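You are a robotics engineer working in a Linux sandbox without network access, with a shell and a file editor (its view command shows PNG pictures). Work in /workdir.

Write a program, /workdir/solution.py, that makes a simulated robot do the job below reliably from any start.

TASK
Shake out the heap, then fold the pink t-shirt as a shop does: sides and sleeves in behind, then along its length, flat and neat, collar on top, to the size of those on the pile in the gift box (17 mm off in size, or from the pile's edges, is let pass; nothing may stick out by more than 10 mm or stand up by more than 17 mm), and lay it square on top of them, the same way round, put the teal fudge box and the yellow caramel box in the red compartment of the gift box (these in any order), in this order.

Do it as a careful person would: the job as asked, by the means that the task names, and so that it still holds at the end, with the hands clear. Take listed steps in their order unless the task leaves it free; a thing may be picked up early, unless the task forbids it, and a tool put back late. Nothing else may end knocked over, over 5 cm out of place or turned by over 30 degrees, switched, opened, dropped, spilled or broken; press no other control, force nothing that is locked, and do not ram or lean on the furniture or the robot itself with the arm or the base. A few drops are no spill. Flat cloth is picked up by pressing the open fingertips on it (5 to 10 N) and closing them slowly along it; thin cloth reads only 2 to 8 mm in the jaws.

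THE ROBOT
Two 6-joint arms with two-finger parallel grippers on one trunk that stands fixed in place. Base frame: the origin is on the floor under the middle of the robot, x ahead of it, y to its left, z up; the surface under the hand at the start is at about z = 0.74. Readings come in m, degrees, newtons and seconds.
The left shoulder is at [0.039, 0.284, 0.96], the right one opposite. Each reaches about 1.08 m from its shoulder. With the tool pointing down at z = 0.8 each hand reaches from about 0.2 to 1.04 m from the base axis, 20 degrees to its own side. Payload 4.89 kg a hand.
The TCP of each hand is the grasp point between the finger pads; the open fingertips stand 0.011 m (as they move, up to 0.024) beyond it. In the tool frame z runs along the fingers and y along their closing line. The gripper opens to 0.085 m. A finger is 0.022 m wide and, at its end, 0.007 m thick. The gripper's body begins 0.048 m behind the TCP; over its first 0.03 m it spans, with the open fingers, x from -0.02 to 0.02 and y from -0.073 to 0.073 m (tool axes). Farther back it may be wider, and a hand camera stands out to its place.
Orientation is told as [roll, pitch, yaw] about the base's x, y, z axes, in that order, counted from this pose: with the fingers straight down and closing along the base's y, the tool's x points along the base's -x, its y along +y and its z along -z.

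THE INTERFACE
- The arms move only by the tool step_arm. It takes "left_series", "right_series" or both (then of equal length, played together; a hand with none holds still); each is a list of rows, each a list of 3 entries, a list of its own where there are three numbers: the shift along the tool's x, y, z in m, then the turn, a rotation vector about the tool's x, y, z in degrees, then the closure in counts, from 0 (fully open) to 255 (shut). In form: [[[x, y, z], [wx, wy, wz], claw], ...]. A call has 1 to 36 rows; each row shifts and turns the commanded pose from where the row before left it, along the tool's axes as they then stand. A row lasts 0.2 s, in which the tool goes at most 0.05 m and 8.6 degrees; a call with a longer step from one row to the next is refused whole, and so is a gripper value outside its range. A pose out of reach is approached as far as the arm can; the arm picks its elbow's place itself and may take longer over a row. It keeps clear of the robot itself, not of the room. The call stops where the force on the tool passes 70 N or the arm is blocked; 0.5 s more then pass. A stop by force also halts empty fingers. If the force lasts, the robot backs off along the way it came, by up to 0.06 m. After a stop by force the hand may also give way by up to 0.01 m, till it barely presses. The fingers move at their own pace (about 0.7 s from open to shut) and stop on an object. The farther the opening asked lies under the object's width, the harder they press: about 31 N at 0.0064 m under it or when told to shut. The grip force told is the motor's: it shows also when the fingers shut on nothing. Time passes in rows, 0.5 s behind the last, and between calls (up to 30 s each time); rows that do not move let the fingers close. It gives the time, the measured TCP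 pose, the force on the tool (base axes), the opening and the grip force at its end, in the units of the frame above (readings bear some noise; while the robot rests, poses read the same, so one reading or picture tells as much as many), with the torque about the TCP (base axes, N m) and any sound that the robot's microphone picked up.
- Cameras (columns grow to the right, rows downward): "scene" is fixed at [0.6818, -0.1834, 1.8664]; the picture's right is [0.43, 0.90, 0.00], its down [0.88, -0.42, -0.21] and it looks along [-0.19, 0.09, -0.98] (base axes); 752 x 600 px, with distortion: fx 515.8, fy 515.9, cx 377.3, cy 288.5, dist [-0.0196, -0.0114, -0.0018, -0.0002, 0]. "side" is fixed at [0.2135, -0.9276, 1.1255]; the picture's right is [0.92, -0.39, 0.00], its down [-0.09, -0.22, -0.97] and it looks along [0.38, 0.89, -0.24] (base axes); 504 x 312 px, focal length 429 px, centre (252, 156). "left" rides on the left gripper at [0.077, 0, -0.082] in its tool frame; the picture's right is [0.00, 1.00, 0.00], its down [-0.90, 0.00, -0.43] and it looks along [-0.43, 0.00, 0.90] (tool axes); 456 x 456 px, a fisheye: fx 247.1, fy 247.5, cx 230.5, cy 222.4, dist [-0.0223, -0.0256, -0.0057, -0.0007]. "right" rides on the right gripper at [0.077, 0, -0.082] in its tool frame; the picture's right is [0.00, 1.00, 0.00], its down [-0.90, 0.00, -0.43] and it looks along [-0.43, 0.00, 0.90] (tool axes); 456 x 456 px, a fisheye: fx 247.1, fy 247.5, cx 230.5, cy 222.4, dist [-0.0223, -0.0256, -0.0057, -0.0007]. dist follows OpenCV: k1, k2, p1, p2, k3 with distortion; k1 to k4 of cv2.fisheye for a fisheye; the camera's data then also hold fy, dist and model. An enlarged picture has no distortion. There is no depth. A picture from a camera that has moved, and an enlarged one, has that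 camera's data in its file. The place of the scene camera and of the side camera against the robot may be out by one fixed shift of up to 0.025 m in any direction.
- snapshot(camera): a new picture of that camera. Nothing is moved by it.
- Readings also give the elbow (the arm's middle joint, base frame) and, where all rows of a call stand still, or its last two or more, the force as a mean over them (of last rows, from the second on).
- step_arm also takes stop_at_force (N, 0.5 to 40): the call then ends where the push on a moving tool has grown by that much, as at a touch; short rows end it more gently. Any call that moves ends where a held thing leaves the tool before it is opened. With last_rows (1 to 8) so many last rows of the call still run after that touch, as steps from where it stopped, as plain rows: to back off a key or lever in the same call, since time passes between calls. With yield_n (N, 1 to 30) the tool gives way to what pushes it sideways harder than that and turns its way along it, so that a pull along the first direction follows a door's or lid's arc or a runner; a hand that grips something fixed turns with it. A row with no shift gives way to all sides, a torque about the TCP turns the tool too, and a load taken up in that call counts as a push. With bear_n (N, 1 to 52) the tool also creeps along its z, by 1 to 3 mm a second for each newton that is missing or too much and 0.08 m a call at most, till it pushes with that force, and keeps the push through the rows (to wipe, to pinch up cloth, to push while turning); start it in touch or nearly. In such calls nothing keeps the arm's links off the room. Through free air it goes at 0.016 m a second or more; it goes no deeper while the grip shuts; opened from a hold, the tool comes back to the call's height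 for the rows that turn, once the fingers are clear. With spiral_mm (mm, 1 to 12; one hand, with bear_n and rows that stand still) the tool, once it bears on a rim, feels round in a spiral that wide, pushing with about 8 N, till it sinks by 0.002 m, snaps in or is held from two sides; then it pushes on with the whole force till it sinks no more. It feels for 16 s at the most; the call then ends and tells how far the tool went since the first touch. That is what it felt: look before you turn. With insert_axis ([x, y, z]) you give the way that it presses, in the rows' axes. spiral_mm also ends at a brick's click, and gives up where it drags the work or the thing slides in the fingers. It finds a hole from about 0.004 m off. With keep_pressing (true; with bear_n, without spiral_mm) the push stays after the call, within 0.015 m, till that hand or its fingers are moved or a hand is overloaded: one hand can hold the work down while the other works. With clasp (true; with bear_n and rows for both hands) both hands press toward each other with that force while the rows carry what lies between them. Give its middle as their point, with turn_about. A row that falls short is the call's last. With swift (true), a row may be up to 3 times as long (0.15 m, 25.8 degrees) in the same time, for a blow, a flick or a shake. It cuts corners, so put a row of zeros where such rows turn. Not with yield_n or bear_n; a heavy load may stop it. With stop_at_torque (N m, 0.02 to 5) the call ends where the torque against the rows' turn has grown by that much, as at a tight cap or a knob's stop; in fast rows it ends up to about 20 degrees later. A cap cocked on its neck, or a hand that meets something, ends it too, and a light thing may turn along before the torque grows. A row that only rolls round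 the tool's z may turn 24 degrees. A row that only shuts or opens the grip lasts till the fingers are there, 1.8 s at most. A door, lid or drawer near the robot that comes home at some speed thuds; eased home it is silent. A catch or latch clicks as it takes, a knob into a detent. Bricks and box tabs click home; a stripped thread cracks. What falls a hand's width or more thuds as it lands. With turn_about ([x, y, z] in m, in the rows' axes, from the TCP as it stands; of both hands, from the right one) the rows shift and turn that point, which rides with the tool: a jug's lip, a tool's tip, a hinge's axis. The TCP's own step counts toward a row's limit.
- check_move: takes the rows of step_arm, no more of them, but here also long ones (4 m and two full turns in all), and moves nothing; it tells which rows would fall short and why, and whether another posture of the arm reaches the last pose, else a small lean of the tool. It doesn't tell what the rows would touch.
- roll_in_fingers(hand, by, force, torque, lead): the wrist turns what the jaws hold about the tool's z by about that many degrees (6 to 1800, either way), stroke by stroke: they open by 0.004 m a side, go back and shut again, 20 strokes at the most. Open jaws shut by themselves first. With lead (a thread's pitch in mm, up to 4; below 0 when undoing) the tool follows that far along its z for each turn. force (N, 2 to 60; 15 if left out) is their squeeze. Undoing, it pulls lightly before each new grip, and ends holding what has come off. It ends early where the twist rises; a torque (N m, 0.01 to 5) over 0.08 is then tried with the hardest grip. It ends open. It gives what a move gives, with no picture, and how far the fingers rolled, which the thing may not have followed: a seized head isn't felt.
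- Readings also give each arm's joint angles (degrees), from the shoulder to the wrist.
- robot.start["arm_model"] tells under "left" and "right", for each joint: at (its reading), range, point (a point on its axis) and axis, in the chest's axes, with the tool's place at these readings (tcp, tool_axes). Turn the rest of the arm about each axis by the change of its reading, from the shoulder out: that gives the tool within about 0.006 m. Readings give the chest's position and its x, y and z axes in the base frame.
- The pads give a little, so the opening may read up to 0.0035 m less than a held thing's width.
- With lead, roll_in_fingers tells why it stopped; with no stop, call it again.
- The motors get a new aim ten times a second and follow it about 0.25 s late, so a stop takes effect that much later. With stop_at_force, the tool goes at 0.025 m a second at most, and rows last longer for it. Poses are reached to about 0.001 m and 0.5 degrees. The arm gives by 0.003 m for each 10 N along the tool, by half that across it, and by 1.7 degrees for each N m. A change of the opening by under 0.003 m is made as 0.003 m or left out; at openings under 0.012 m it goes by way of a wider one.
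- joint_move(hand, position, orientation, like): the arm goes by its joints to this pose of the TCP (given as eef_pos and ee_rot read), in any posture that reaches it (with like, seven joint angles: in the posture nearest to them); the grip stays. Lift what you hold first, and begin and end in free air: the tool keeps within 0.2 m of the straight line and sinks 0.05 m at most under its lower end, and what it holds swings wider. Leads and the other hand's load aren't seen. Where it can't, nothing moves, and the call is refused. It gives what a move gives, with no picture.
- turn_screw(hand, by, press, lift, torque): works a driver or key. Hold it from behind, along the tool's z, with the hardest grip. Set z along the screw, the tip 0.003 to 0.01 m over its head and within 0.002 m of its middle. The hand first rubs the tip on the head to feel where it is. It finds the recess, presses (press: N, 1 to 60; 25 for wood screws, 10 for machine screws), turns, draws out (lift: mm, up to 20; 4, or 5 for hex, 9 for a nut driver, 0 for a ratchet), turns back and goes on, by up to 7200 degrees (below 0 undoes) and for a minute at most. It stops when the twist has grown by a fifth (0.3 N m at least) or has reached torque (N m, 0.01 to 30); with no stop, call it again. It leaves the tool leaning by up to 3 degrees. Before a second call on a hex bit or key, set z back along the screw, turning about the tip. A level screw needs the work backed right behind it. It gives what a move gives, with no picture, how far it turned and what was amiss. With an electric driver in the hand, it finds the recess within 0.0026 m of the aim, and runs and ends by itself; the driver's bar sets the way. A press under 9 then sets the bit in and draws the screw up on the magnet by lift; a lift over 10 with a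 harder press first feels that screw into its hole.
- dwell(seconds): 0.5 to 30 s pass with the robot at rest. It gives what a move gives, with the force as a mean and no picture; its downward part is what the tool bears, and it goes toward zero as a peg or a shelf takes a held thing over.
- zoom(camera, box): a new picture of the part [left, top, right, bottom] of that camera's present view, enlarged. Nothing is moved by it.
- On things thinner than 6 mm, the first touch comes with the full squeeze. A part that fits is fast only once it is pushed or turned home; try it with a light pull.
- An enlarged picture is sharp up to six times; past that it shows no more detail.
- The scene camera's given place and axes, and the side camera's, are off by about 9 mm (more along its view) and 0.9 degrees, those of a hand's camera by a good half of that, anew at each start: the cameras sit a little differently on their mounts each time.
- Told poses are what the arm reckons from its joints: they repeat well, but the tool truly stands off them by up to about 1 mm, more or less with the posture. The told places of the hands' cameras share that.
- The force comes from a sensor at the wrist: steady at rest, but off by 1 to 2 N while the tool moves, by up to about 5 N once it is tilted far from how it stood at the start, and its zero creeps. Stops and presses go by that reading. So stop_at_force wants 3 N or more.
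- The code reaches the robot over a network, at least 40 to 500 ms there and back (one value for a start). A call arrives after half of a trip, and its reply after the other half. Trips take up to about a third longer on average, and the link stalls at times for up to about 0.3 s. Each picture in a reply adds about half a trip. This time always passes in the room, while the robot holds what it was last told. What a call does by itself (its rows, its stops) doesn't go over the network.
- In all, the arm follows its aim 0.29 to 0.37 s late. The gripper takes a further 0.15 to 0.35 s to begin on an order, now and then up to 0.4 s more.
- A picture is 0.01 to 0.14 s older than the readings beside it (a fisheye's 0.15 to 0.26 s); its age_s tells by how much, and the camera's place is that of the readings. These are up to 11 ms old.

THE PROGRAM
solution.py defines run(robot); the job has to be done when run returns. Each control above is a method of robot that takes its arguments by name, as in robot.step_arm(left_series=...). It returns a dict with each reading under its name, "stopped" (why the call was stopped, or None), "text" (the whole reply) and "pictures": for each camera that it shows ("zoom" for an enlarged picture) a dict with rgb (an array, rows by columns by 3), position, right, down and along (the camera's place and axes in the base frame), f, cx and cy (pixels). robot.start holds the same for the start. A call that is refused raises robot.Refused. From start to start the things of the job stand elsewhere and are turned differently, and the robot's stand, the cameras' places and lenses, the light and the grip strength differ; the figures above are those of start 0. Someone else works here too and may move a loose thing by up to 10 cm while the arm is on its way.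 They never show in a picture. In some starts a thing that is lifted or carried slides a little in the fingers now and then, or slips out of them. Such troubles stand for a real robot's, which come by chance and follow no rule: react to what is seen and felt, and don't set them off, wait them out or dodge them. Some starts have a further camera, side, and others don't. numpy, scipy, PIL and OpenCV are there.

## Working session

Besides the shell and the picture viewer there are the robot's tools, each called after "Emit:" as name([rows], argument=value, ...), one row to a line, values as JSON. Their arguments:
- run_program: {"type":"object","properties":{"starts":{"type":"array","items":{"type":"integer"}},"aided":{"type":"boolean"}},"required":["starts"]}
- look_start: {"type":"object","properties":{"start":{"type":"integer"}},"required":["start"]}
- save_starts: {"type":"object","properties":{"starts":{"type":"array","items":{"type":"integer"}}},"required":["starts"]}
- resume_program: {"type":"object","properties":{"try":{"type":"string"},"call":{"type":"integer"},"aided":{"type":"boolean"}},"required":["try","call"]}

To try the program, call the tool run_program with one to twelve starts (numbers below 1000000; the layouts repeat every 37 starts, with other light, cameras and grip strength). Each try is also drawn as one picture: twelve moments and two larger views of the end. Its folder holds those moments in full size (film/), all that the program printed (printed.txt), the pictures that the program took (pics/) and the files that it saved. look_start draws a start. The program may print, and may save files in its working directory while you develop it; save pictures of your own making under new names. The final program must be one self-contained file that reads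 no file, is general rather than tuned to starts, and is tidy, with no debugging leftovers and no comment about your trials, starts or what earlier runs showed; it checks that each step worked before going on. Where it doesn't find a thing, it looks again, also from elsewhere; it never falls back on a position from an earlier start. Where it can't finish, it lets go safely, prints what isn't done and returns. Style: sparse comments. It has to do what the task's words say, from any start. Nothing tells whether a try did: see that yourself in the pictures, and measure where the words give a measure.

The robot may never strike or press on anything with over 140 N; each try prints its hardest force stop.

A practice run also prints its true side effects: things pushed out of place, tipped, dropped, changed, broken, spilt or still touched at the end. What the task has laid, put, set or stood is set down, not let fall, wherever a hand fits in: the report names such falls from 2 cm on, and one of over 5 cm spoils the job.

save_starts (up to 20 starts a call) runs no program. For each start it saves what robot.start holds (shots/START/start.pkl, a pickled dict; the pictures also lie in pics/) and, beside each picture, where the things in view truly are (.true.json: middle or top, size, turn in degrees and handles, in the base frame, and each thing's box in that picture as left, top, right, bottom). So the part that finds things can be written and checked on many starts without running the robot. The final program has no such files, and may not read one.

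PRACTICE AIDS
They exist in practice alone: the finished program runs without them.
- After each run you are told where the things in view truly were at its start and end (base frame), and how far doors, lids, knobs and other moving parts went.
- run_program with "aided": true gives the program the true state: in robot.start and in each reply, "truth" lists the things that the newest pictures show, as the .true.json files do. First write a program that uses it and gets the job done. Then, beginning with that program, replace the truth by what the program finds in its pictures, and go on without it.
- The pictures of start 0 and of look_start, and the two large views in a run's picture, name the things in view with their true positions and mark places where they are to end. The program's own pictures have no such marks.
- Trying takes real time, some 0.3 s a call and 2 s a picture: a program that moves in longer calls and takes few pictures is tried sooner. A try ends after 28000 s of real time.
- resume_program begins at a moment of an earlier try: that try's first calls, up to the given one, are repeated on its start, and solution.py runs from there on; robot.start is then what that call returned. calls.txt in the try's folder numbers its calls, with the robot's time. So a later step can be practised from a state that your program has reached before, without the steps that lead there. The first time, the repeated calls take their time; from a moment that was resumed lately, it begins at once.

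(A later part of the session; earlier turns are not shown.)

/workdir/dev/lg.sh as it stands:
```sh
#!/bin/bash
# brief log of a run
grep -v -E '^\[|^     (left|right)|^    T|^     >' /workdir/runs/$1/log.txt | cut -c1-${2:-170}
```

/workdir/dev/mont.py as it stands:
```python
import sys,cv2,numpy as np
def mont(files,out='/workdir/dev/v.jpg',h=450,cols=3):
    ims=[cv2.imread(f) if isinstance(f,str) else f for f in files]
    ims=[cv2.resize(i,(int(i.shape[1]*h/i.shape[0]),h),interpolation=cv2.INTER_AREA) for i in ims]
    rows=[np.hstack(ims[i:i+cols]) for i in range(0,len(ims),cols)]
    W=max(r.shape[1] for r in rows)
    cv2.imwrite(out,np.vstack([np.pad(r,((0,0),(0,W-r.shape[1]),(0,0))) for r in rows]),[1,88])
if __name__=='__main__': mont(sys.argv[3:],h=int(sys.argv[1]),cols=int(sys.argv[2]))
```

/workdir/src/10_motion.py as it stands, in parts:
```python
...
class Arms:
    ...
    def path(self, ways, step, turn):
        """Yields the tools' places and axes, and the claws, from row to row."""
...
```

Emit:
run_program(starts=[9,7,1], aided=true)

```text
start 9: the program ran to its end; ended at 785 s after 321 calls; force stops 0; side effects: none; picture: runs/019_start9/film.png
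truly, at the start (base frame, m): pink t-shirt middle [0.735, -0.347, 0.772], its own corners (two of the hem, then the upper outer ends) [[0.708, -0.422, 0.741], [0.729, -0.352, 0.741], [0.845, -0.339, 0.741], [0.642, -0.368, 0.741]], the middle of its top edge [0.788, -0.278, 0.745], 21% lying open; teal fudge box middle [0.382, 0.319, 0.76], turned -93.0 degrees; red compartment of the gift box top [0.457, 0.255, 0.752], turned -93.0 degrees; yellow caramel box middle [0.364, 0.178, 0.76], turned 16.0 degrees; folded white t-shirt middle [0.62, 0.245, 0.783], turned -93.0 degrees; folded red t-shirt middle [0.626, 0.243, 0.762], turned -93.0 degrees; brown gift box middle [0.593, 0.247, 0.762], turned -93.0 degrees; present board middle [0.561, 0.249, 0.744], turned -93.0 degrees
truly, at the end (base frame, m): pink t-shirt middle [0.623, 0.242, 0.806], its own corners (two of the hem, then the upper outer ends) [[0.674, 0.3, 0.8], [0.64, 0.125, 0.753], [0.624, 0.258, 0.804], [0.673, 0.203, 0.8]], the middle of its top edge [0.688, 0.227, 0.795], 30% lying open; teal fudge box middle [0.457, 0.311, 0.764], turned -93.0 degrees; red compartment of the gift box top [0.458, 0.255, 0.752], turned -93.0 degrees; yellow caramel box middle [0.455, 0.198, 0.764], turned 87.0 degrees; folded white t-shirt middle [0.622, 0.245, 0.783], turned -93.0 degrees; present board middle [0.561, 0.249, 0.744], turned -93.0 degrees; brown gift box middle [0.594, 0.247, 0.762], turned -93.0 degrees; folded red t-shirt middle [0.628, 0.243, 0.762], turned -93.0 degrees
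Shaking the shirt out again: it isn't folded neatly.
Shaking the shirt out again: it doesn't lie flat.
Shaking the shirt out again: its hem doesn't lie open.
Shaking the shirt out again: its hem doesn't lie open.
Shaking the shirt out again: it lies face up.
The shirt lies up to 14 mm off the pile's edges.

start 7: the program ran to its end; ended at 404 s after 176 calls; force stops 0; side effects: none; picture: runs/019_start7/film.png
truly, at the start (base frame, m): pink t-shirt middle [0.742, -0.312, 0.772], its own corners (two of the hem, then the upper outer ends) [[0.726, -0.389, 0.741], [0.737, -0.317, 0.741], [0.85, -0.29, 0.741], [0.653, -0.345, 0.741]], the middle of its top edge [0.785, -0.237, 0.745], 21% lying open; teal fudge box middle [0.383, 0.39, 0.76], turned -93.0 degrees; red compartment of the gift box top [0.459, 0.327, 0.752], turned -93.0 degrees; yellow caramel box middle [0.378, 0.27, 0.76], turned -93.0 degrees; folded white t-shirt middle [0.622, 0.318, 0.783], turned -92.0 degrees; folded red t-shirt middle [0.628, 0.317, 0.762], turned -93.0 degrees; brown gift box middle [0.595, 0.321, 0.762], turned -93.0 degrees; present board middle [0.562, 0.322, 0.744], turned -93.0 degrees
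truly, at the end (base frame, m): pink t-shirt middle [0.469, -0.079, 0.745], its own corners (two of the hem, then the upper outer ends) [[0.366, 0.187, 0.742], [0.552, -0.046, 0.741], [0.358, -0.328, 0.748], [0.667, 0.042, 0.747]], the middle of its top edge [0.581, -0.206, 0.742], 69% lying open; teal fudge box middle [0.383, 0.39, 0.76], turned -93.0 degrees; red compartment of the gift box top [0.459, 0.327, 0.752], turned -93.0 degrees; yellow caramel box middle [0.378, 0.27, 0.76], turned -93.0 degrees; folded white t-shirt middle [0.622, 0.319, 0.783], turned -92.0 degrees; present board middle [0.562, 0.322, 0.744], turned -93.0 degrees; brown gift box middle [0.595, 0.321, 0.762], turned -93.0 degrees; folded red t-shirt middle [0.628, 0.317, 0.762], turned -93.0 degrees
Shaking the shirt out again: it isn't folded to size.
Shaking the shirt out again: it didn't hang by a cuff.
Shaking the shirt out again: it lies face up.
Shaking the shirt out again: the shirt slipped.
Shaking the shirt out again: it didn't hang by a cuff.
  return _methods._mean(a, axis=axis, dtype=dtype,
  ret = ret.dtype.type(ret / rcount)
Stopped, as it lies face up. Not done: folding the shirt and laying it on the pile, packing the teal fudge box, packing the yellow caramel box.

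start 1: the program ran to its end; ended at 601 s after 249 calls; force stops 0; side effects: none; picture: runs/019_start1/film.png
truly, at the start (base frame, m): pink t-shirt middle [0.726, -0.335, 0.772], its own corners (two of the hem, then the upper outer ends) [[0.715, -0.414, 0.741], [0.722, -0.341, 0.741], [0.833, -0.307, 0.741], [0.64, -0.373, 0.741]], the middle of its top edge [0.766, -0.258, 0.745], 21% lying open; teal fudge box middle [0.318, 0.33, 0.76], turned -87.0 degrees; red compartment of the gift box top [0.399, 0.274, 0.752], turned -87.0 degrees; yellow caramel box middle [0.324, 0.21, 0.76], turned -87.0 degrees; folded white t-shirt middle [0.562, 0.281, 0.783], turned -87.0 degrees; folded red t-shirt middle [0.571, 0.285, 0.762], turned -87.0 degrees; brown gift box middle [0.535, 0.281, 0.762], turned -87.0 degrees; present board middle [0.503, 0.279, 0.744], turned -87.0 degrees
truly, at the end (base frame, m): pink t-shirt middle [0.717, -0.129, 0.753], its own corners (two of the hem, then the upper outer ends) [[0.788, -0.157, 0.75], [0.784, -0.085, 0.749], [0.759, -0.153, 0.757], [0.709, -0.217, 0.759]], the middle of its top edge [0.821, -0.122, 0.742], 28% lying open; teal fudge box middle [0.318, 0.33, 0.76], turned -87.0 degrees; red compartment of the gift box top [0.399, 0.274, 0.752], turned -87.0 degrees; yellow caramel box middle [0.324, 0.21, 0.76], turned -87.0 degrees; folded white t-shirt middle [0.562, 0.281, 0.783], turned -87.0 degrees; brown gift box middle [0.535, 0.281, 0.762], turned -87.0 degrees; folded red t-shirt middle [0.571, 0.285, 0.762], turned -87.0 degrees; present board middle [0.503, 0.279, 0.744], turned -87.0 degrees
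Shaking the shirt out again: the compartment is nowhere to be seen.
Shaking the shirt out again: it didn't hang by a cuff.
Shaking the shirt out again: its hem doesn't lie open.
Shaking the shirt out again: it doesn't lie flat.
Shaking the shirt out again: its hem doesn't lie open.
Stopped, as it isn't folded neatly. Not done: folding the shirt and laying it on the pile, packing the teal fudge box, packing the yellow caramel box.
```

```bash
cd /workdir; for s in 9 7 1; do echo == $s; dev/lg.sh 019_start$s | awk '/put_down/{exit} {print}'; done
```

```text
== 9
HEIGHT left [-0.0038 -0.0042 -0.0079]
SITE {'left': array([-0.0038, -0.0042, -0.0079]), 'right': array([-0.0031,  0.0043,  0.    ])} bench (0.3125,-0.1499) yaw -0.5 size 0.0000 x 0.0000 edge 0.314
PILE (0.6186,0.2460) yaw -2.8 size 0.2289 x 0.1897 | COMP (0.4554,0.2549) yaw 87.2 size 0.2380 x 0.0505
STEP take_up call 15
CUFF 1.5 (0.8493,-0.3116) yaw 26.6 size 0.0000 x 0.0000 -1.0
CUFF 1.3 (0.8493,-0.3106) yaw 26.6 size 0.0000 x 0.0000 -1.0
CUFF 1.8 (0.8462,-0.3114) yaw 29.1 size 0.0000 x 0.0000 -1.0
STEP shake_by_one_cuff call 20
STEP take_second_cuff call 22
CUFF -2.1 (0.6711,-0.0410) yaw 54.5 size 0.0000 x 0.0000 -1.0
STEP shake_by_both_cuffs call 27
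STEP smooth call 33
SEEN [ 0.042 -0.239] [0.346 0.241] body (0.6555,-0.1442) yaw -0.3 size 0.3008 x 0.3221
STEP fold_left call 41
HEIGHT right [-0.0031  0.0043  0.0035]
SEEN [ 0.202 -0.253] [0.636 0.242] body (0.9467,-0.1581) yaw -0.3 size 0.4325 x 0.3190
GRIPS {'left': (-15, array([23., -6.])), 'right': (0, array([12., -0.]))}
STEP fold_right call 53
SEEN [ 0.207 -0.245] [0.641 0.101] body (0.9525,-0.1800) yaw 1.4 size 0.4310 x 0.2527
GRIPS {'left': (-29, array([ 32., -17.])), 'right': (1, array([12.,  0.]))}
STEP fold_length call 61
SEEN [ 0.209 -0.099] [0.644 0.092] body (0.9529,-0.1561) yaw 1.3 size 0.4322 x 0.1854
STEP lay_on_pile call 69
PILE (0.6190,0.2459) yaw -2.8 size 0.2284 x 0.1904 | COMP (0.4556,0.2544) yaw 87.2 size 0.2382 x 0.0497
SEEN [ 0.295 -0.106] [0.536 0.089] body (0.8333,-0.1623) yaw -0.5 size 0.2258 x 0.1871
BUNDLE (0.7275,-0.1626) yaw 0.2 size 0.2399 x 0.1953 out 0.0064 print 0.0037 vs pile [ 0.1285 -0.4027] 3.1
STEP square_up call 81
FOLLOW (0.6190,0.2459) yaw -2.8 size 0.2284 x 0.1904 | COMP (0.4556,0.2544) yaw 87.2 size 0.2382 x 0.0497
BUNDLE (0.5893,0.2141) yaw 30.1 size 0.3488 x 0.2211 out 0.0206 print 0.0036 vs pile [-0.0281 -0.0333] 32.9
SETBACK Setback it isn't folded neatly
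== 7
HEIGHT left [ 0.0043 -0.0057 -0.0208]
SITE {'left': array([ 0.0043, -0.0057, -0.0208]), 'right': array([0.0031, 0.0024, 0.    ])} bench (0.3171,-0.0836) yaw -0.3 size 0.0000 x 0.0000 edge 0.318
PILE (0.6192,0.3175) yaw -3.1 size 0.2298 x 0.1912 | COMP (0.4562,0.3269) yaw 86.9 size 0.2383 x 0.0498
STEP take_up call 15
CUFF 2.5 (0.8504,-0.2615) yaw 34.8 size 0.0000 x 0.0000 -1.0
CUFF 3.3 (0.8494,-0.2610) yaw 34.2 size 0.0000 x 0.0000 -1.0
CUFF 1.4 (0.8468,-0.2600) yaw 37.6 size 0.0000 x 0.0000 -1.0
STEP shake_by_one_cuff call 20
STEP take_second_cuff call 22
CUFF 0.7 (0.6690,0.0272) yaw 49.1 size 0.0000 x 0.0000 1.0
STEP shake_by_both_cuffs call 27
STEP smooth call 33
SEEN [ 0.033 -0.255] [0.35  0.234] body (0.6656,-0.0982) yaw -0.7 size 0.3166 x 0.3194
STEP fold_left call 41
HEIGHT right [0.0031 0.0024 0.    ]
SEEN [ 0.171 -0.248] [0.604 0.241] body (0.9161,-0.0855) yaw 0.6 size 0.4278 x 0.3203
GRIPS {'left': (1, array([12.,  0.])), 'right': (1, array([12.,  0.]))}
STEP fold_right call 53
SEEN [ 0.174 -0.244] [0.611 0.116] body (0.9206,-0.1065) yaw 2.0 size 0.4298 x 0.2655
GRIPS {'left': (-13, array([23., -5.])), 'right': (2, array([12.,  0.]))}
STEP fold_length call 61
SEEN [ 0.176 -0.096] [0.616 0.101] body (0.9267,-0.0841) yaw 0.3 size 0.4328 x 0.1929
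STEP lay_on_pile call 69
PILE (0.6199,0.3169) yaw -3.1 size 0.2309 x 0.1906 | COMP (0.4559,0.3260) yaw 86.9 size 0.2387 x 0.0497
SEEN [ 0.283 -0.093] [0.514 0.108] body (0.8180,-0.0734) yaw 2.5 size 0.2178 x 0.1943
BUNDLE (0.7145,-0.0774) yaw 2.1 size 0.2285 x 0.1987 out 0.0035 print 0.0036 vs pile [ 0.1161 -0.3885] 5.2
STEP square_up call 81
FOLLOW (0.6199,0.3169) yaw -3.1 size 0.2309 x 0.1906 | COMP (0.4559,0.3260) yaw 86.9 size 0.2387 x 0.0497
BUNDLE (0.6207,0.3149) yaw -9.3 size 0.2608 x 0.2014 out 0.0057 print 0.0035 vs pile [ 0.0009 -0.0019] -6.1
SETBACK Setback it isn't folded to size
== 1
HEIGHT left [-0.0005  0.     -0.0094]
SITE {'left': array([-0.0005,  0.    , -0.0094]), 'right': array([-0.0036, -0.0007,  0.    ])} bench (0.2579,-0.1405) yaw 0.8 size 0.0000 x 0.0000 edge 0.256
PILE (0.5628,0.2803) yaw 2.9 size 0.2294 x 0.1906 | COMP (0.3989,0.2731) yaw 92.9 size 0.2387 x 0.0502
STEP take_up call 15
CUFF 1.3 (0.8330,-0.2770) yaw 38.2 size 0.0000 x 0.0000 -1.0
CUFF 2.1 (0.8340,-0.2775) yaw 37.6 size 0.0000 x 0.0000 -1.0
CUFF 1.3 (0.8317,-0.2813) yaw 39.6 size 0.0000 x 0.0000 -1.0
STEP shake_by_one_cuff call 20
STEP take_second_cuff call 22
CUFF -3.5 (0.6064,-0.0221) yaw 55.2 size 0.0000 x 0.0000 -1.0
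STEP shake_by_both_cuffs call 27
STEP smooth call 33
SEEN [-0.008 -0.236] [0.346 0.246] body (0.6019,-0.1278) yaw -1.2 size 0.3511 x 0.3234
STEP fold_left call 41
HEIGHT right [-0.0036 -0.0007  0.0085]
SEEN [ 0.099 -0.251] [0.535 0.247] body (0.7918,-0.1366) yaw 0.6 size 0.4349 x 0.3204
GRIPS {'left': (1, array([0., 0.])), 'right': (1, array([0., 0.]))}
STEP fold_right call 53
SEEN [ 0.101 -0.249] [0.537 0.107] body (0.7948,-0.1549) yaw 3.4 size 0.4360 x 0.2586
GRIPS {'left': (3, array([12.,  1.])), 'right': (3, array([0., 0.]))}
STEP fold_length call 61
SEEN [ 0.103 -0.108] [0.54  0.095] body (0.7945,-0.1331) yaw 3.2 size 0.4334 x 0.1904
STEP lay_on_pile call 69
PILE (0.5634,0.2807) yaw 3.1 size 0.2295 x 0.1908 | COMP (0.3995,0.2732) yaw 93.1 size 0.2380 x 0.0499
SEEN [ 0.346 -0.104] [0.586 0.093] body (0.8303,-0.1349) yaw 2.7 size 0.2252 x 0.1911
BUNDLE (0.7233,-0.1399) yaw 4.0 size 0.2359 x 0.1963 out 0.0041 print 0.0035 vs pile [ 0.1366 -0.4287] 0.9
STEP square_up call 81
SETBACK Setback the compartment is nowhere to be seen
```

```bash
cd /workdir && ls runs/019_start9/plan_0[5-8]* runs/019_start7/plan_0[5-8]* runs/019_start1/plan_0[5-8]*; python dev/mont.py 400 4 $(for s in 9 7 1; do ls runs/019_start$s/plan_0[6-8]*.png | head -4; done); for s in 9; do awk '/STEP lay_on_pile/{f=1} /STEP square_up/{exit} f' runs/019_start$s/log.txt | cut -c1-200 | tail -32; done
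```

```text
runs/019_start1/plan_055.png
runs/019_start1/plan_063.png
runs/019_start1/plan_073.png
runs/019_start1/plan_089.png
runs/019_start7/plan_055.png
runs/019_start7/plan_063.png
runs/019_start7/plan_073.png
runs/019_start7/plan_083.png
runs/019_start7/plan_085.png
runs/019_start9/plan_055.png
runs/019_start9/plan_063.png
runs/019_start9/plan_073.png
runs/019_start9/plan_083.png
runs/019_start9/plan_085.png
BUNDLE (0.7275,-0.1626) yaw 0.2 size 0.2399 x 0.1953 out 0.0064 print 0.0037 vs pile [ 0.1285 -0.4027] 3.1
[74] step_arm n=7 {'swift': True} wall 1115 t=170.0
     left [0.8119, -0.0921, 0.8467] [0.1, -15.0, -89.7] [0.0, -0.5, 0.4] 0.0604 0.0
     right [0.8111, -0.2322, 0.8471] [0.1, -14.9, 90.2] [0.1, 0.0, 0.2] 0.0604 0.1
[75] step_arm n=4 {} wall 1125 t=171.7
     left [0.811, -0.0924, 0.7684] [0.0, -15.0, -89.7] [-0.2, -0.6, 4.9] 0.0604 1.0
     right [0.8116, -0.2318, 0.7678] [-0.2, -15.1, 90.3] [0.1, -0.3, 3.3] 0.0604 0.9
    T [[0.776, -0.123, 0.749], [0.779, -0.234, 0.744], [0.762, -0.174, 0.751], [0.764, -0.207, 0.75]] [0.835, -0.153, 0.742] 0.29 0.776
[76] step_arm n=1 {'bear_n': 10.0} wall 1210 t=177.5
     left [0.8118, -0.0929, 0.7707] [0.4, -14.9, -89.8] [1.0, -0.5, 10.2] 0.0064 9.6
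     right [0.8118, -0.2308, 0.7673] [-0.1, -15.1, 90.3] [-1.5, -1.8, 9.7] 0.0048 43.3
    T [[0.793, -0.126, 0.749], [0.785, -0.234, 0.746], [0.775, -0.174, 0.753], [0.779, -0.207, 0.75]] [0.823, -0.15, 0.761] 0.25 0.785
[77] step_arm n=9 {} wall 1249 t=180.2
     left [0.6429, -0.0908, 1.0449] [-0.4, -15.1, -89.6] [0.1, -1.1, -0.6] 0.0056 7.3
     right [0.6415, -0.2346, 1.0449] [0.0, -15.1, 90.3] [0.0, 0.8, -0.8] 0.0048 43.0
    T [[0.766, -0.128, 0.751], [0.773, -0.235, 0.753], [0.672, -0.181, 0.941], [0.632, -0.161, 0.918]] [0.653, -0.151, 1.035] 0.2 1.063
[78] step_arm n=16 {} wall 1319 t=184.4
     left [0.4836, 0.3254, 1.0291] [-0.1, -15.0, -92.8] [-0.1, -1.3, 0.1] 0.0056 7.1
     right [0.4763, 0.1805, 1.0283] [0.2, -14.7, 87.3] [0.2, 0.5, 0.2] 0.0048 42.7
    T [[0.583, 0.103, 0.771], [0.483, 0.058, 0.752], [0.503, 0.228, 0.92], [0.471, 0.246, 0.906]] [0.491, 0.264, 1.019] 0.26 1.046
[79] step_arm n=11 {} wall 1408 t=187.8
     left [0.6947, 0.3145, 0.8332] [-0.1, -15.0, -92.9] [-0.2, -1.2, 0.4] 0.0056 7.3
     right [0.6874, 0.1708, 0.8327] [-0.2, -14.9, 87.0] [0.0, 0.6, -0.1] 0.0048 42.8
    T [[0.586, 0.104, 0.774], [0.481, 0.063, 0.752], [0.629, 0.229, 0.804], [0.595, 0.248, 0.802]] [0.703, 0.254, 0.823] 0.34 0.851
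[80] step_arm n=1 {} wall 1447 t=189.5
     left [0.6943, 0.3143, 0.8329] [-0.1, -15.0, -92.8] [0.0, -0.6, 0.3] 0.0448 0.1
     right [0.6875, 0.17, 0.833] [0.0, -15.3, 86.9] [-0.1, 0.3, -0.7] 0.0448 0.1
    T [[0.586, 0.103, 0.774], [0.481, 0.063, 0.752], [0.629, 0.229, 0.804], [0.594, 0.248, 0.801]] [0.722, 0.251, 0.802] 0.36 0.839
[81] step_arm n=4 {} wall 1476 t=192.1
     left [0.7441, 0.3197, 0.9068] [-0.1, -15.0, -92.8] [-0.2, -0.7, 0.2] 0.0448 0.0
     right [0.7366, 0.1599, 0.9064] [0.0, -15.3, 86.9] [-0.4, 0.0, 0.1] 0.0448 0.0
    T [[0.586, 0.103, 0.774], [0.481, 0.064, 0.752], [0.629, 0.229, 0.804], [0.595, 0.246, 0.801]] [0.729, 0.251, 0.795] 0.37 0.824
```

View /workdir/dev/v.jpg

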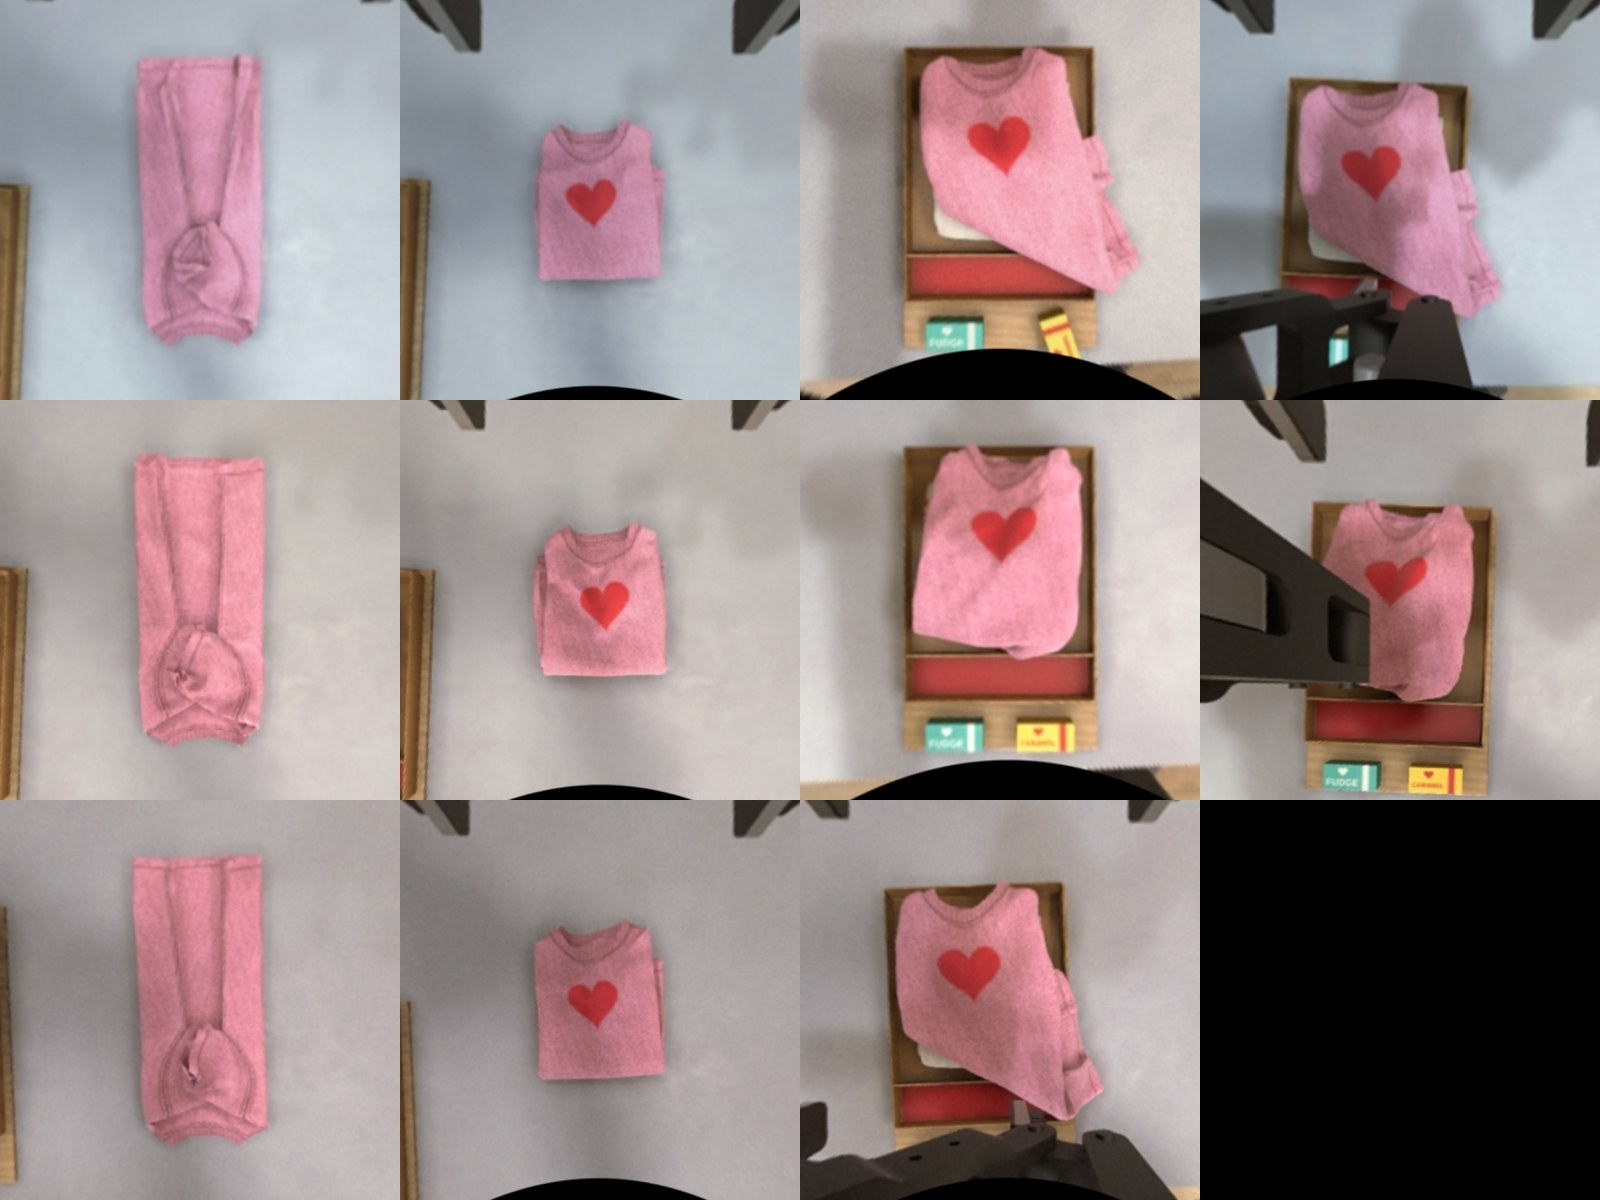

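```bash
cd /workdir && cat dev/v1.py | cut -c1-220; ls old old/src_015; for s in 7 1; do awk '/STEP fold_length/{f=1} /STEP square_up/{exit} f' runs/019_start$s/log.txt | grep -E '^    T|^\[' | grep -B1 '^    T' | grep -v '^--' | cut -c1-150 ; done
```

```text
import pickle, traceback
class Dev(Job):
    def __init__(s,robot):
        super().__init__(robot); s.robot=robot; s.k=0; s.views={}
        A=s.arms; _go=A.go
        def go(ways,**kw):
            g=A.room({h:w if isinstance(w,list) else [w] for h,w in ways.items()})
            if g<0.02: LOG('  gap',round(g,3))
            return _go(ways,**kw)
        A.go=go
        _view=s.eyes.view
        def view(h):
            v=_view(h); s.last=v; s.views[robot.n]=dict(v.__dict__); pickle.dump(s.views,open('views.pkl','wb')); return v
        s.eyes.view=view
    def extra(s,p,half,cams=('side',)):
        for name in cams:
            c=s.robot.start['pictures'].get(name)
            if not c: continue
            v=View(c); u=v.project(p); r=half*c['f']/norm(p-v.position); H,Wd=v.rgb.shape[:2]; ry=r*(0.6 if name=='side' else 0.9)
            box=[int(x) for x in (max(0,u[0]-r),max(0,u[1]-ry),min(Wd,u[0]+r),min(H,u[1]+ry))]
            if box[2]-box[0]>30 and box[3]-box[1]>30:
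                cv2.imwrite(f'{name}_{s.robot.n:03d}.png',s.robot.zoom(camera=name,box=box)['pictures']['zoom']['rgb'][:,:,::-1])
    def plan(s,c,half,z,yaw):
        cv2.imwrite(f'plan_{s.robot.n:03d}.png',s.last.plan(Grid(c,half,0.001,yaw),z)[:,:,::-1])
    def see_shirt(s,u,z=TABLE+0.005):
        o=super().see_shirt(u,z); s.plan(s.bench.at(u),0.3,z,s.bench.yaw); s.extra(s.at(u,0,0),0.3)
        q=s.bench.of(o); LOG('SEEN',q.min(0).round(3),q.max(0).round(3)); return o
    def fold_grips(s,arcs,yaw):
        g=super().fold_grips(arcs,yaw); LOG('GRIPS',g); return g
    watch=None
    def carry(s,stages,**o):
        super().carry(stages,**o)
        if s.watch: s.extra(s.arms.position('left')-0.12*UP,0.25,s.watch)
    def final(s):
        P=s.pile
        for du,dv,h in ((-0.04,0,0.42),(-0.04,0.09,0.42),(-0.04,-0.09,0.42),(0.03,0,0.36)):
            s.eyes.look('left',P.at(du,dv),h,P.yaw,{'right':s.arms.parked('right')})
            if dv==0 and du<0: s.plan(P.origin,0.2,PILE_TOP+0.02,P.yaw)
        s.extra(np.append(P.origin,0.8),0.2,('side','scene'))
        s.arms.travel({'left':s.arms.parked('left'),'right':Pose(np.append(P.at(-0.02,-0.27),0.86),P.yaw+90,40*P.left,0)},1)
        cv2.imwrite('low.png',s.eyes.view('right').rgb[:,:,::-1]); LOG(s.robot.th('pink'))
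    def flip(s,strip,outline):
        half=0.072; grip=s.pinch_end(strip,outline,-1,half,0.016,0.04,10.0); half+=0.001
        D=s.pile.length-0.035; fold=D
        s.carry([s.pair(grip,fold-(D-0.025*min(1,2*t))*np.cos(np.pi*t),TABLE+0.008+0.02*t+0.75*(D-0.025)*np.sin(np.pi*t),half) for t in np.linspace(0,1,11)[1:]],step=0.04)
        s.let_go(HANDS,0.035,0.04*strip.along)
        o=s.see_shirt(s.bench.of(grip.at(0.3))[0],TABLE+0.015); b=squared(o,strip); LOG('BUNDLE',b.__dict__); return b,o
    def carry_far(s,b,o):
        half=0.065; P=s.pile; g=s.pinch_end(b,o,1,half,0.026,0.06,10.0); half+=0.001; H=b.length-0.05
        s.carry([s.pair(g,-0.03,TABLE+0.07,half),s.pair(g,-0.15,TABLE+0.22,half),s.pair(g,-0.17,PILE_TOP+H+0.04,half)])
        s.carry([s.pair(P,-0.125,PILE_TOP+H+0.04,half)]+[s.pair(P,-0.125,PILE_TOP+H+0.02,half)]*3,step=0.035)
        s.carry([s.pair(P,u,PILE_TOP+z,half) for u,z in ((-0.11,H),(-0.06,H-0.025),(0.045,0.05),(0.07,0.015))],step=0.03)
        s.let_go(HANDS,0.045,0.05*P.along)
    def carry_near(s,b,o):
        half=0.06; P=s.pile; g=s.pinch_end(b,o,-1,half,0.018,0.05,10.0); half+=0.001; H=b.length-0.04
        s.carry([s.pair(g,0.03,TABLE+0.07,half),s.pair(g,0.13,TABLE+0.22,half),s.pair(g,0.14,PILE_TOP+H+0.04,half)])
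        s.carry([s.pair(P,0.125,PILE_TOP+H+0.04,half)]+[s.pair(P,0.125,PILE_TOP+H+0.02,half)]*3,step=0.035)
        s.carry([s.pair(P,u,PILE_TOP+z,half) for u,z in ((0.11,H),(0.06,H-0.025),(-0.06,0.05),(-0.085,0.012))],step=0.03)
        s.let_go(HANDS,0.045,-0.04*P.along)

def run(robot):
    robot=Spy(robot); J=Dev(robot); idx=which(robot.start['pictures']['scene']); K=KNOWN[idx]
    V={1:dict(),7:dict(fold_wipe=0,hem_wipe=0),
       11:dict(fold_opening=0.03,fold_in=0.011,hang=0),9:dict(end='far'),19:dict(end='near',hang=0,fold_opening=0.03,fold_in=0.011,fold_wipe=0),
       18:dict(fold_wipe=0.04)}[idx]
    J.end=None; J.__dict__.update(V); LOG('VAR',V)
    try:
        views=J.survey(); LOG('OFFSET',J.eyes.offset,'bench',J.bench.__dict__)
        J.measure_pile(); LOG('PILE',J.pile.__dict__,K['pile'])
        J.take_cuff(views); J.shake_by_one_cuff(); end=J.shake_by_both_cuffs()
        shirt,o=J.smooth(end); LOG('SHIRT',shirt.__dict__)
        strip,o=J.fold_sides(shirt,o); LOG('STRIP',strip.__dict__); J.watch=('side','scene')
        if J.end:
            b,o=J.flip(strip,o); getattr(J,'carry_'+J.end)(b,o)
        else: J.lay_on_pile(strip,o)
        J.final()
    except Exception:
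        LOG(traceback.format_exc())
        if type(robot.r).__name__=='Fake': raise
old:
src_015

old/src_015:
10_motion.py
20_vision.py
30_finding.py
40_job.py
[65] step_arm n=4 {} wall 820 t=131.9
    T [[0.921, -0.022, 0.763], [0.915, -0.114, 0.755], [0.601, -0.05, 0.755], [0.606, -0.116, 0.754]] [0.506, -0.092, 0.742] 0.55 0.769
[66] step_arm n=1 {'bear_n': 10.0} wall 845 t=133.6
    T [[0.905, -0.016, 0.763], [0.904, -0.108, 0.755], [0.589, -0.051, 0.754], [0.594, -0.117, 0.754]] [0.507, -0.086, 0.748] 0.52 0.769
[67] step_arm n=24 {} wall 943 t=140.0
    T [[0.773, -0.009, 0.745], [0.774, -0.107, 0.746], [0.73, -0.133, 0.749], [0.731, -0.112, 0.759]] [0.755, -0.083, 0.775] 0.25 0.789
[68] step_arm n=1 {} wall 962 t=141.4
    T [[0.771, -0.009, 0.75], [0.773, -0.106, 0.748], [0.729, -0.132, 0.749], [0.729, -0.111, 0.76]] [0.742, -0.083, 0.772] 0.25 0.784
[69] step_arm n=3 {} wall 975 t=142.7
    T [[0.772, -0.01, 0.754], [0.773, -0.107, 0.748], [0.73, -0.133, 0.75], [0.73, -0.112, 0.76]] [0.82, -0.08, 0.742] 0.29 0.778
[70] step_arm n=9 {'swift': True} wall 986 t=145.3
    T [[0.772, -0.01, 0.755], [0.773, -0.107, 0.748], [0.73, -0.133, 0.75], [0.73, -0.112, 0.76]] [0.82, -0.08, 0.742] 0.29 0.778
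[75] step_arm n=4 {} wall 1008 t=153.0
    T [[0.771, -0.009, 0.745], [0.773, -0.107, 0.747], [0.73, -0.133, 0.748], [0.731, -0.113, 0.759]] [0.82, -0.08, 0.742] 0.29 0.778
[76] step_arm n=1 {'bear_n': 10.0} wall 1095 t=158.7
    T [[0.792, -0.012, 0.744], [0.788, -0.105, 0.746], [0.749, -0.132, 0.749], [0.751, -0.111, 0.759]] [0.81, -0.086, 0.746] 0.25 0.781
[77] step_arm n=9 {} wall 1131 t=161.3
    T [[0.622, -0.016, 1.006], [0.677, 0.002, 0.749], [0.662, -0.112, 0.936], [0.619, -0.095, 0.924]] [0.635, -0.092, 1.009] 0.13 1.044
[78] step_arm n=16 {} wall 1173 t=165.2
    T [[0.49, 0.389, 0.989], [0.616, 0.332, 0.799], [0.517, 0.298, 0.905], [0.49, 0.315, 0.901]] [0.495, 0.312, 0.99] 0.17 1.027
[79] step_arm n=11 {} wall 1212 t=168.1
    T [[0.69, 0.379, 0.804], [0.622, 0.33, 0.796], [0.603, 0.299, 0.802], [0.604, 0.298, 0.808]] [0.694, 0.301, 0.807] 0.25 0.846
[80] step_arm n=1 {} wall 1235 t=169.8
    T [[0.683, 0.38, 0.806], [0.622, 0.33, 0.797], [0.603, 0.299, 0.802], [0.603, 0.298, 0.808]] [0.711, 0.301, 0.801] 0.27 0.844
[81] step_arm n=4 {} wall 1253 t=171.3
    T [[0.695, 0.38, 0.801], [0.622, 0.33, 0.796], [0.607, 0.298, 0.802], [0.608, 0.297, 0.807]] [0.721, 0.297, 0.795] 0.29 0.845
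[65] step_arm n=4 {} wall 968 t=145.7
    T [[0.786, -0.09, 0.758], [0.788, -0.176, 0.755], [0.464, -0.126, 0.751], [0.466, -0.186, 0.748]] [0.374, -0.152, 0.742] 0.55 0.767
[66] step_arm n=1 {'bear_n': 10.0} wall 1007 t=148.6
    T [[0.777, -0.095, 0.757], [0.778, -0.18, 0.755], [0.454, -0.129, 0.751], [0.455, -0.189, 0.748]] [0.378, -0.154, 0.748] 0.52 0.767
[67] step_arm n=20 {} wall 1066 t=153.6
    T [[0.781, -0.095, 0.748], [0.772, -0.175, 0.746], [0.762, -0.137, 0.748], [0.753, -0.168, 0.76]] [0.757, -0.134, 0.77] 0.25 0.788
[68] step_arm n=1 {} wall 1088 t=155.3
    T [[0.781, -0.095, 0.75], [0.772, -0.174, 0.747], [0.762, -0.137, 0.748], [0.752, -0.167, 0.761]] [0.75, -0.134, 0.772] 0.25 0.789
[69] step_arm n=3 {} wall 1104 t=156.9
    T [[0.781, -0.095, 0.75], [0.773, -0.176, 0.751], [0.762, -0.137, 0.748], [0.752, -0.169, 0.765]] [0.83, -0.125, 0.742] 0.29 0.773
[75] step_arm n=4 {} wall 1136 t=168.4
    T [[0.781, -0.095, 0.748], [0.773, -0.176, 0.747], [0.762, -0.137, 0.748], [0.754, -0.17, 0.763]] [0.83, -0.125, 0.742] 0.29 0.772
[76] step_arm n=1 {'bear_n': 10.0} wall 1221 t=174.3
    T [[0.799, -0.096, 0.746], [0.793, -0.173, 0.746], [0.78, -0.137, 0.747], [0.776, -0.17, 0.76]] [0.826, -0.129, 0.748] 0.25 0.782
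[77] step_arm n=9 {} wall 1263 t=177.1
    T [[0.728, -0.102, 0.751], [0.72, -0.185, 0.751], [0.654, -0.134, 0.939], [0.63, -0.169, 0.959]] [0.65, -0.14, 1.022] 0.18 1.051
[78] step_arm n=17 {} wall 1349 t=181.4
    T [[0.539, 0.148, 0.784], [0.467, 0.115, 0.753], [0.432, 0.279, 0.917], [0.411, 0.249, 0.944]] [0.442, 0.28, 1.006] 0.25 1.034
[79] step_arm n=11 {} wall 1438 t=184.6
    T [[0.54, 0.15, 0.785], [0.463, 0.121, 0.755], [0.55, 0.285, 0.802], [0.547, 0.294, 0.809]] [0.649, 0.29, 0.812] 0.34 0.841
[80] step_arm n=1 {} wall 1471 t=186.3
    T [[0.54, 0.15, 0.785], [0.463, 0.121, 0.754], [0.55, 0.285, 0.802], [0.545, 0.295, 0.81]] [0.656, 0.289, 0.795] 0.35 0.836
[81] step_arm n=4 {} wall 1488 t=188.0
    T [[0.54, 0.149, 0.785], [0.463, 0.121, 0.754], [0.55, 0.285, 0.802], [0.546, 0.295, 0.811]] [0.66, 0.289, 0.795] 0.37 0.827
```

```bash
cd /workdir && ls runs/015_start9/*.png | tr '\n' ' '; python - <<'E'
import glob,sys
sys.path.insert(0,'dev')
from mont import mont
f=sorted(glob.glob('runs/015_start9/side_*.png'))
mont(f[-3:]+['runs/015_start9/low.png',sorted(glob.glob('runs/015_start9/plan_*.png'))[-1],sorted(glob.glob('runs/015_start9/scene_*.png'))[-1]],h=380,cols=3)
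E
tail -3 runs/015_start9/log.txt | cut -c1-900
```

```text
runs/015_start9/film.png runs/015_start9/low.png runs/015_start9/plan_031.png runs/015_start9/plan_040.png runs/015_start9/plan_049.png runs/015_start9/plan_058.png runs/015_start9/plan_069.png runs/015_start9/plan_086.png runs/015_start9/scene_064.png runs/015_start9/scene_075.png runs/015_start9/scene_078.png runs/015_start9/scene_081.png runs/015_start9/scene_093.png runs/015_start9/side_031.png runs/015_start9/side_040.png runs/015_start9/side_049.png runs/015_start9/side_058.png runs/015_start9/side_063.png runs/015_start9/side_069.png runs/015_start9/side_074.png runs/015_start9/side_077.png runs/015_start9/side_080.png runs/015_start9/side_092.png      right [0.5838, -0.0223, 0.8608] [0.2, -40.2, 87.3] [-0.2, 0.0, 0.9] 0.0848 0.0
[96] snapshot n=0 {'camera': 'right'} wall 1890 t=None
{'name': 'pink t-shirt', 'centre': [0.623, 0.253, 0.808], 'corners': [[0.521, 0.178, 0.825], [0.716, 0.162, 0.803], [0.739, 0.323, 0.807], [0.534, 0.342, 0.809]], 'top_z': 0.828, 'own_corners': [[0.717, 0.26, 0.801], [0.709, 0.198, 0.806], [0.609, 0.208, 0.814], [0.61, 0.332, 0.803]], 'lies_open': 0.25, 'neck': [0.72, 0.247, 0.796]}
```

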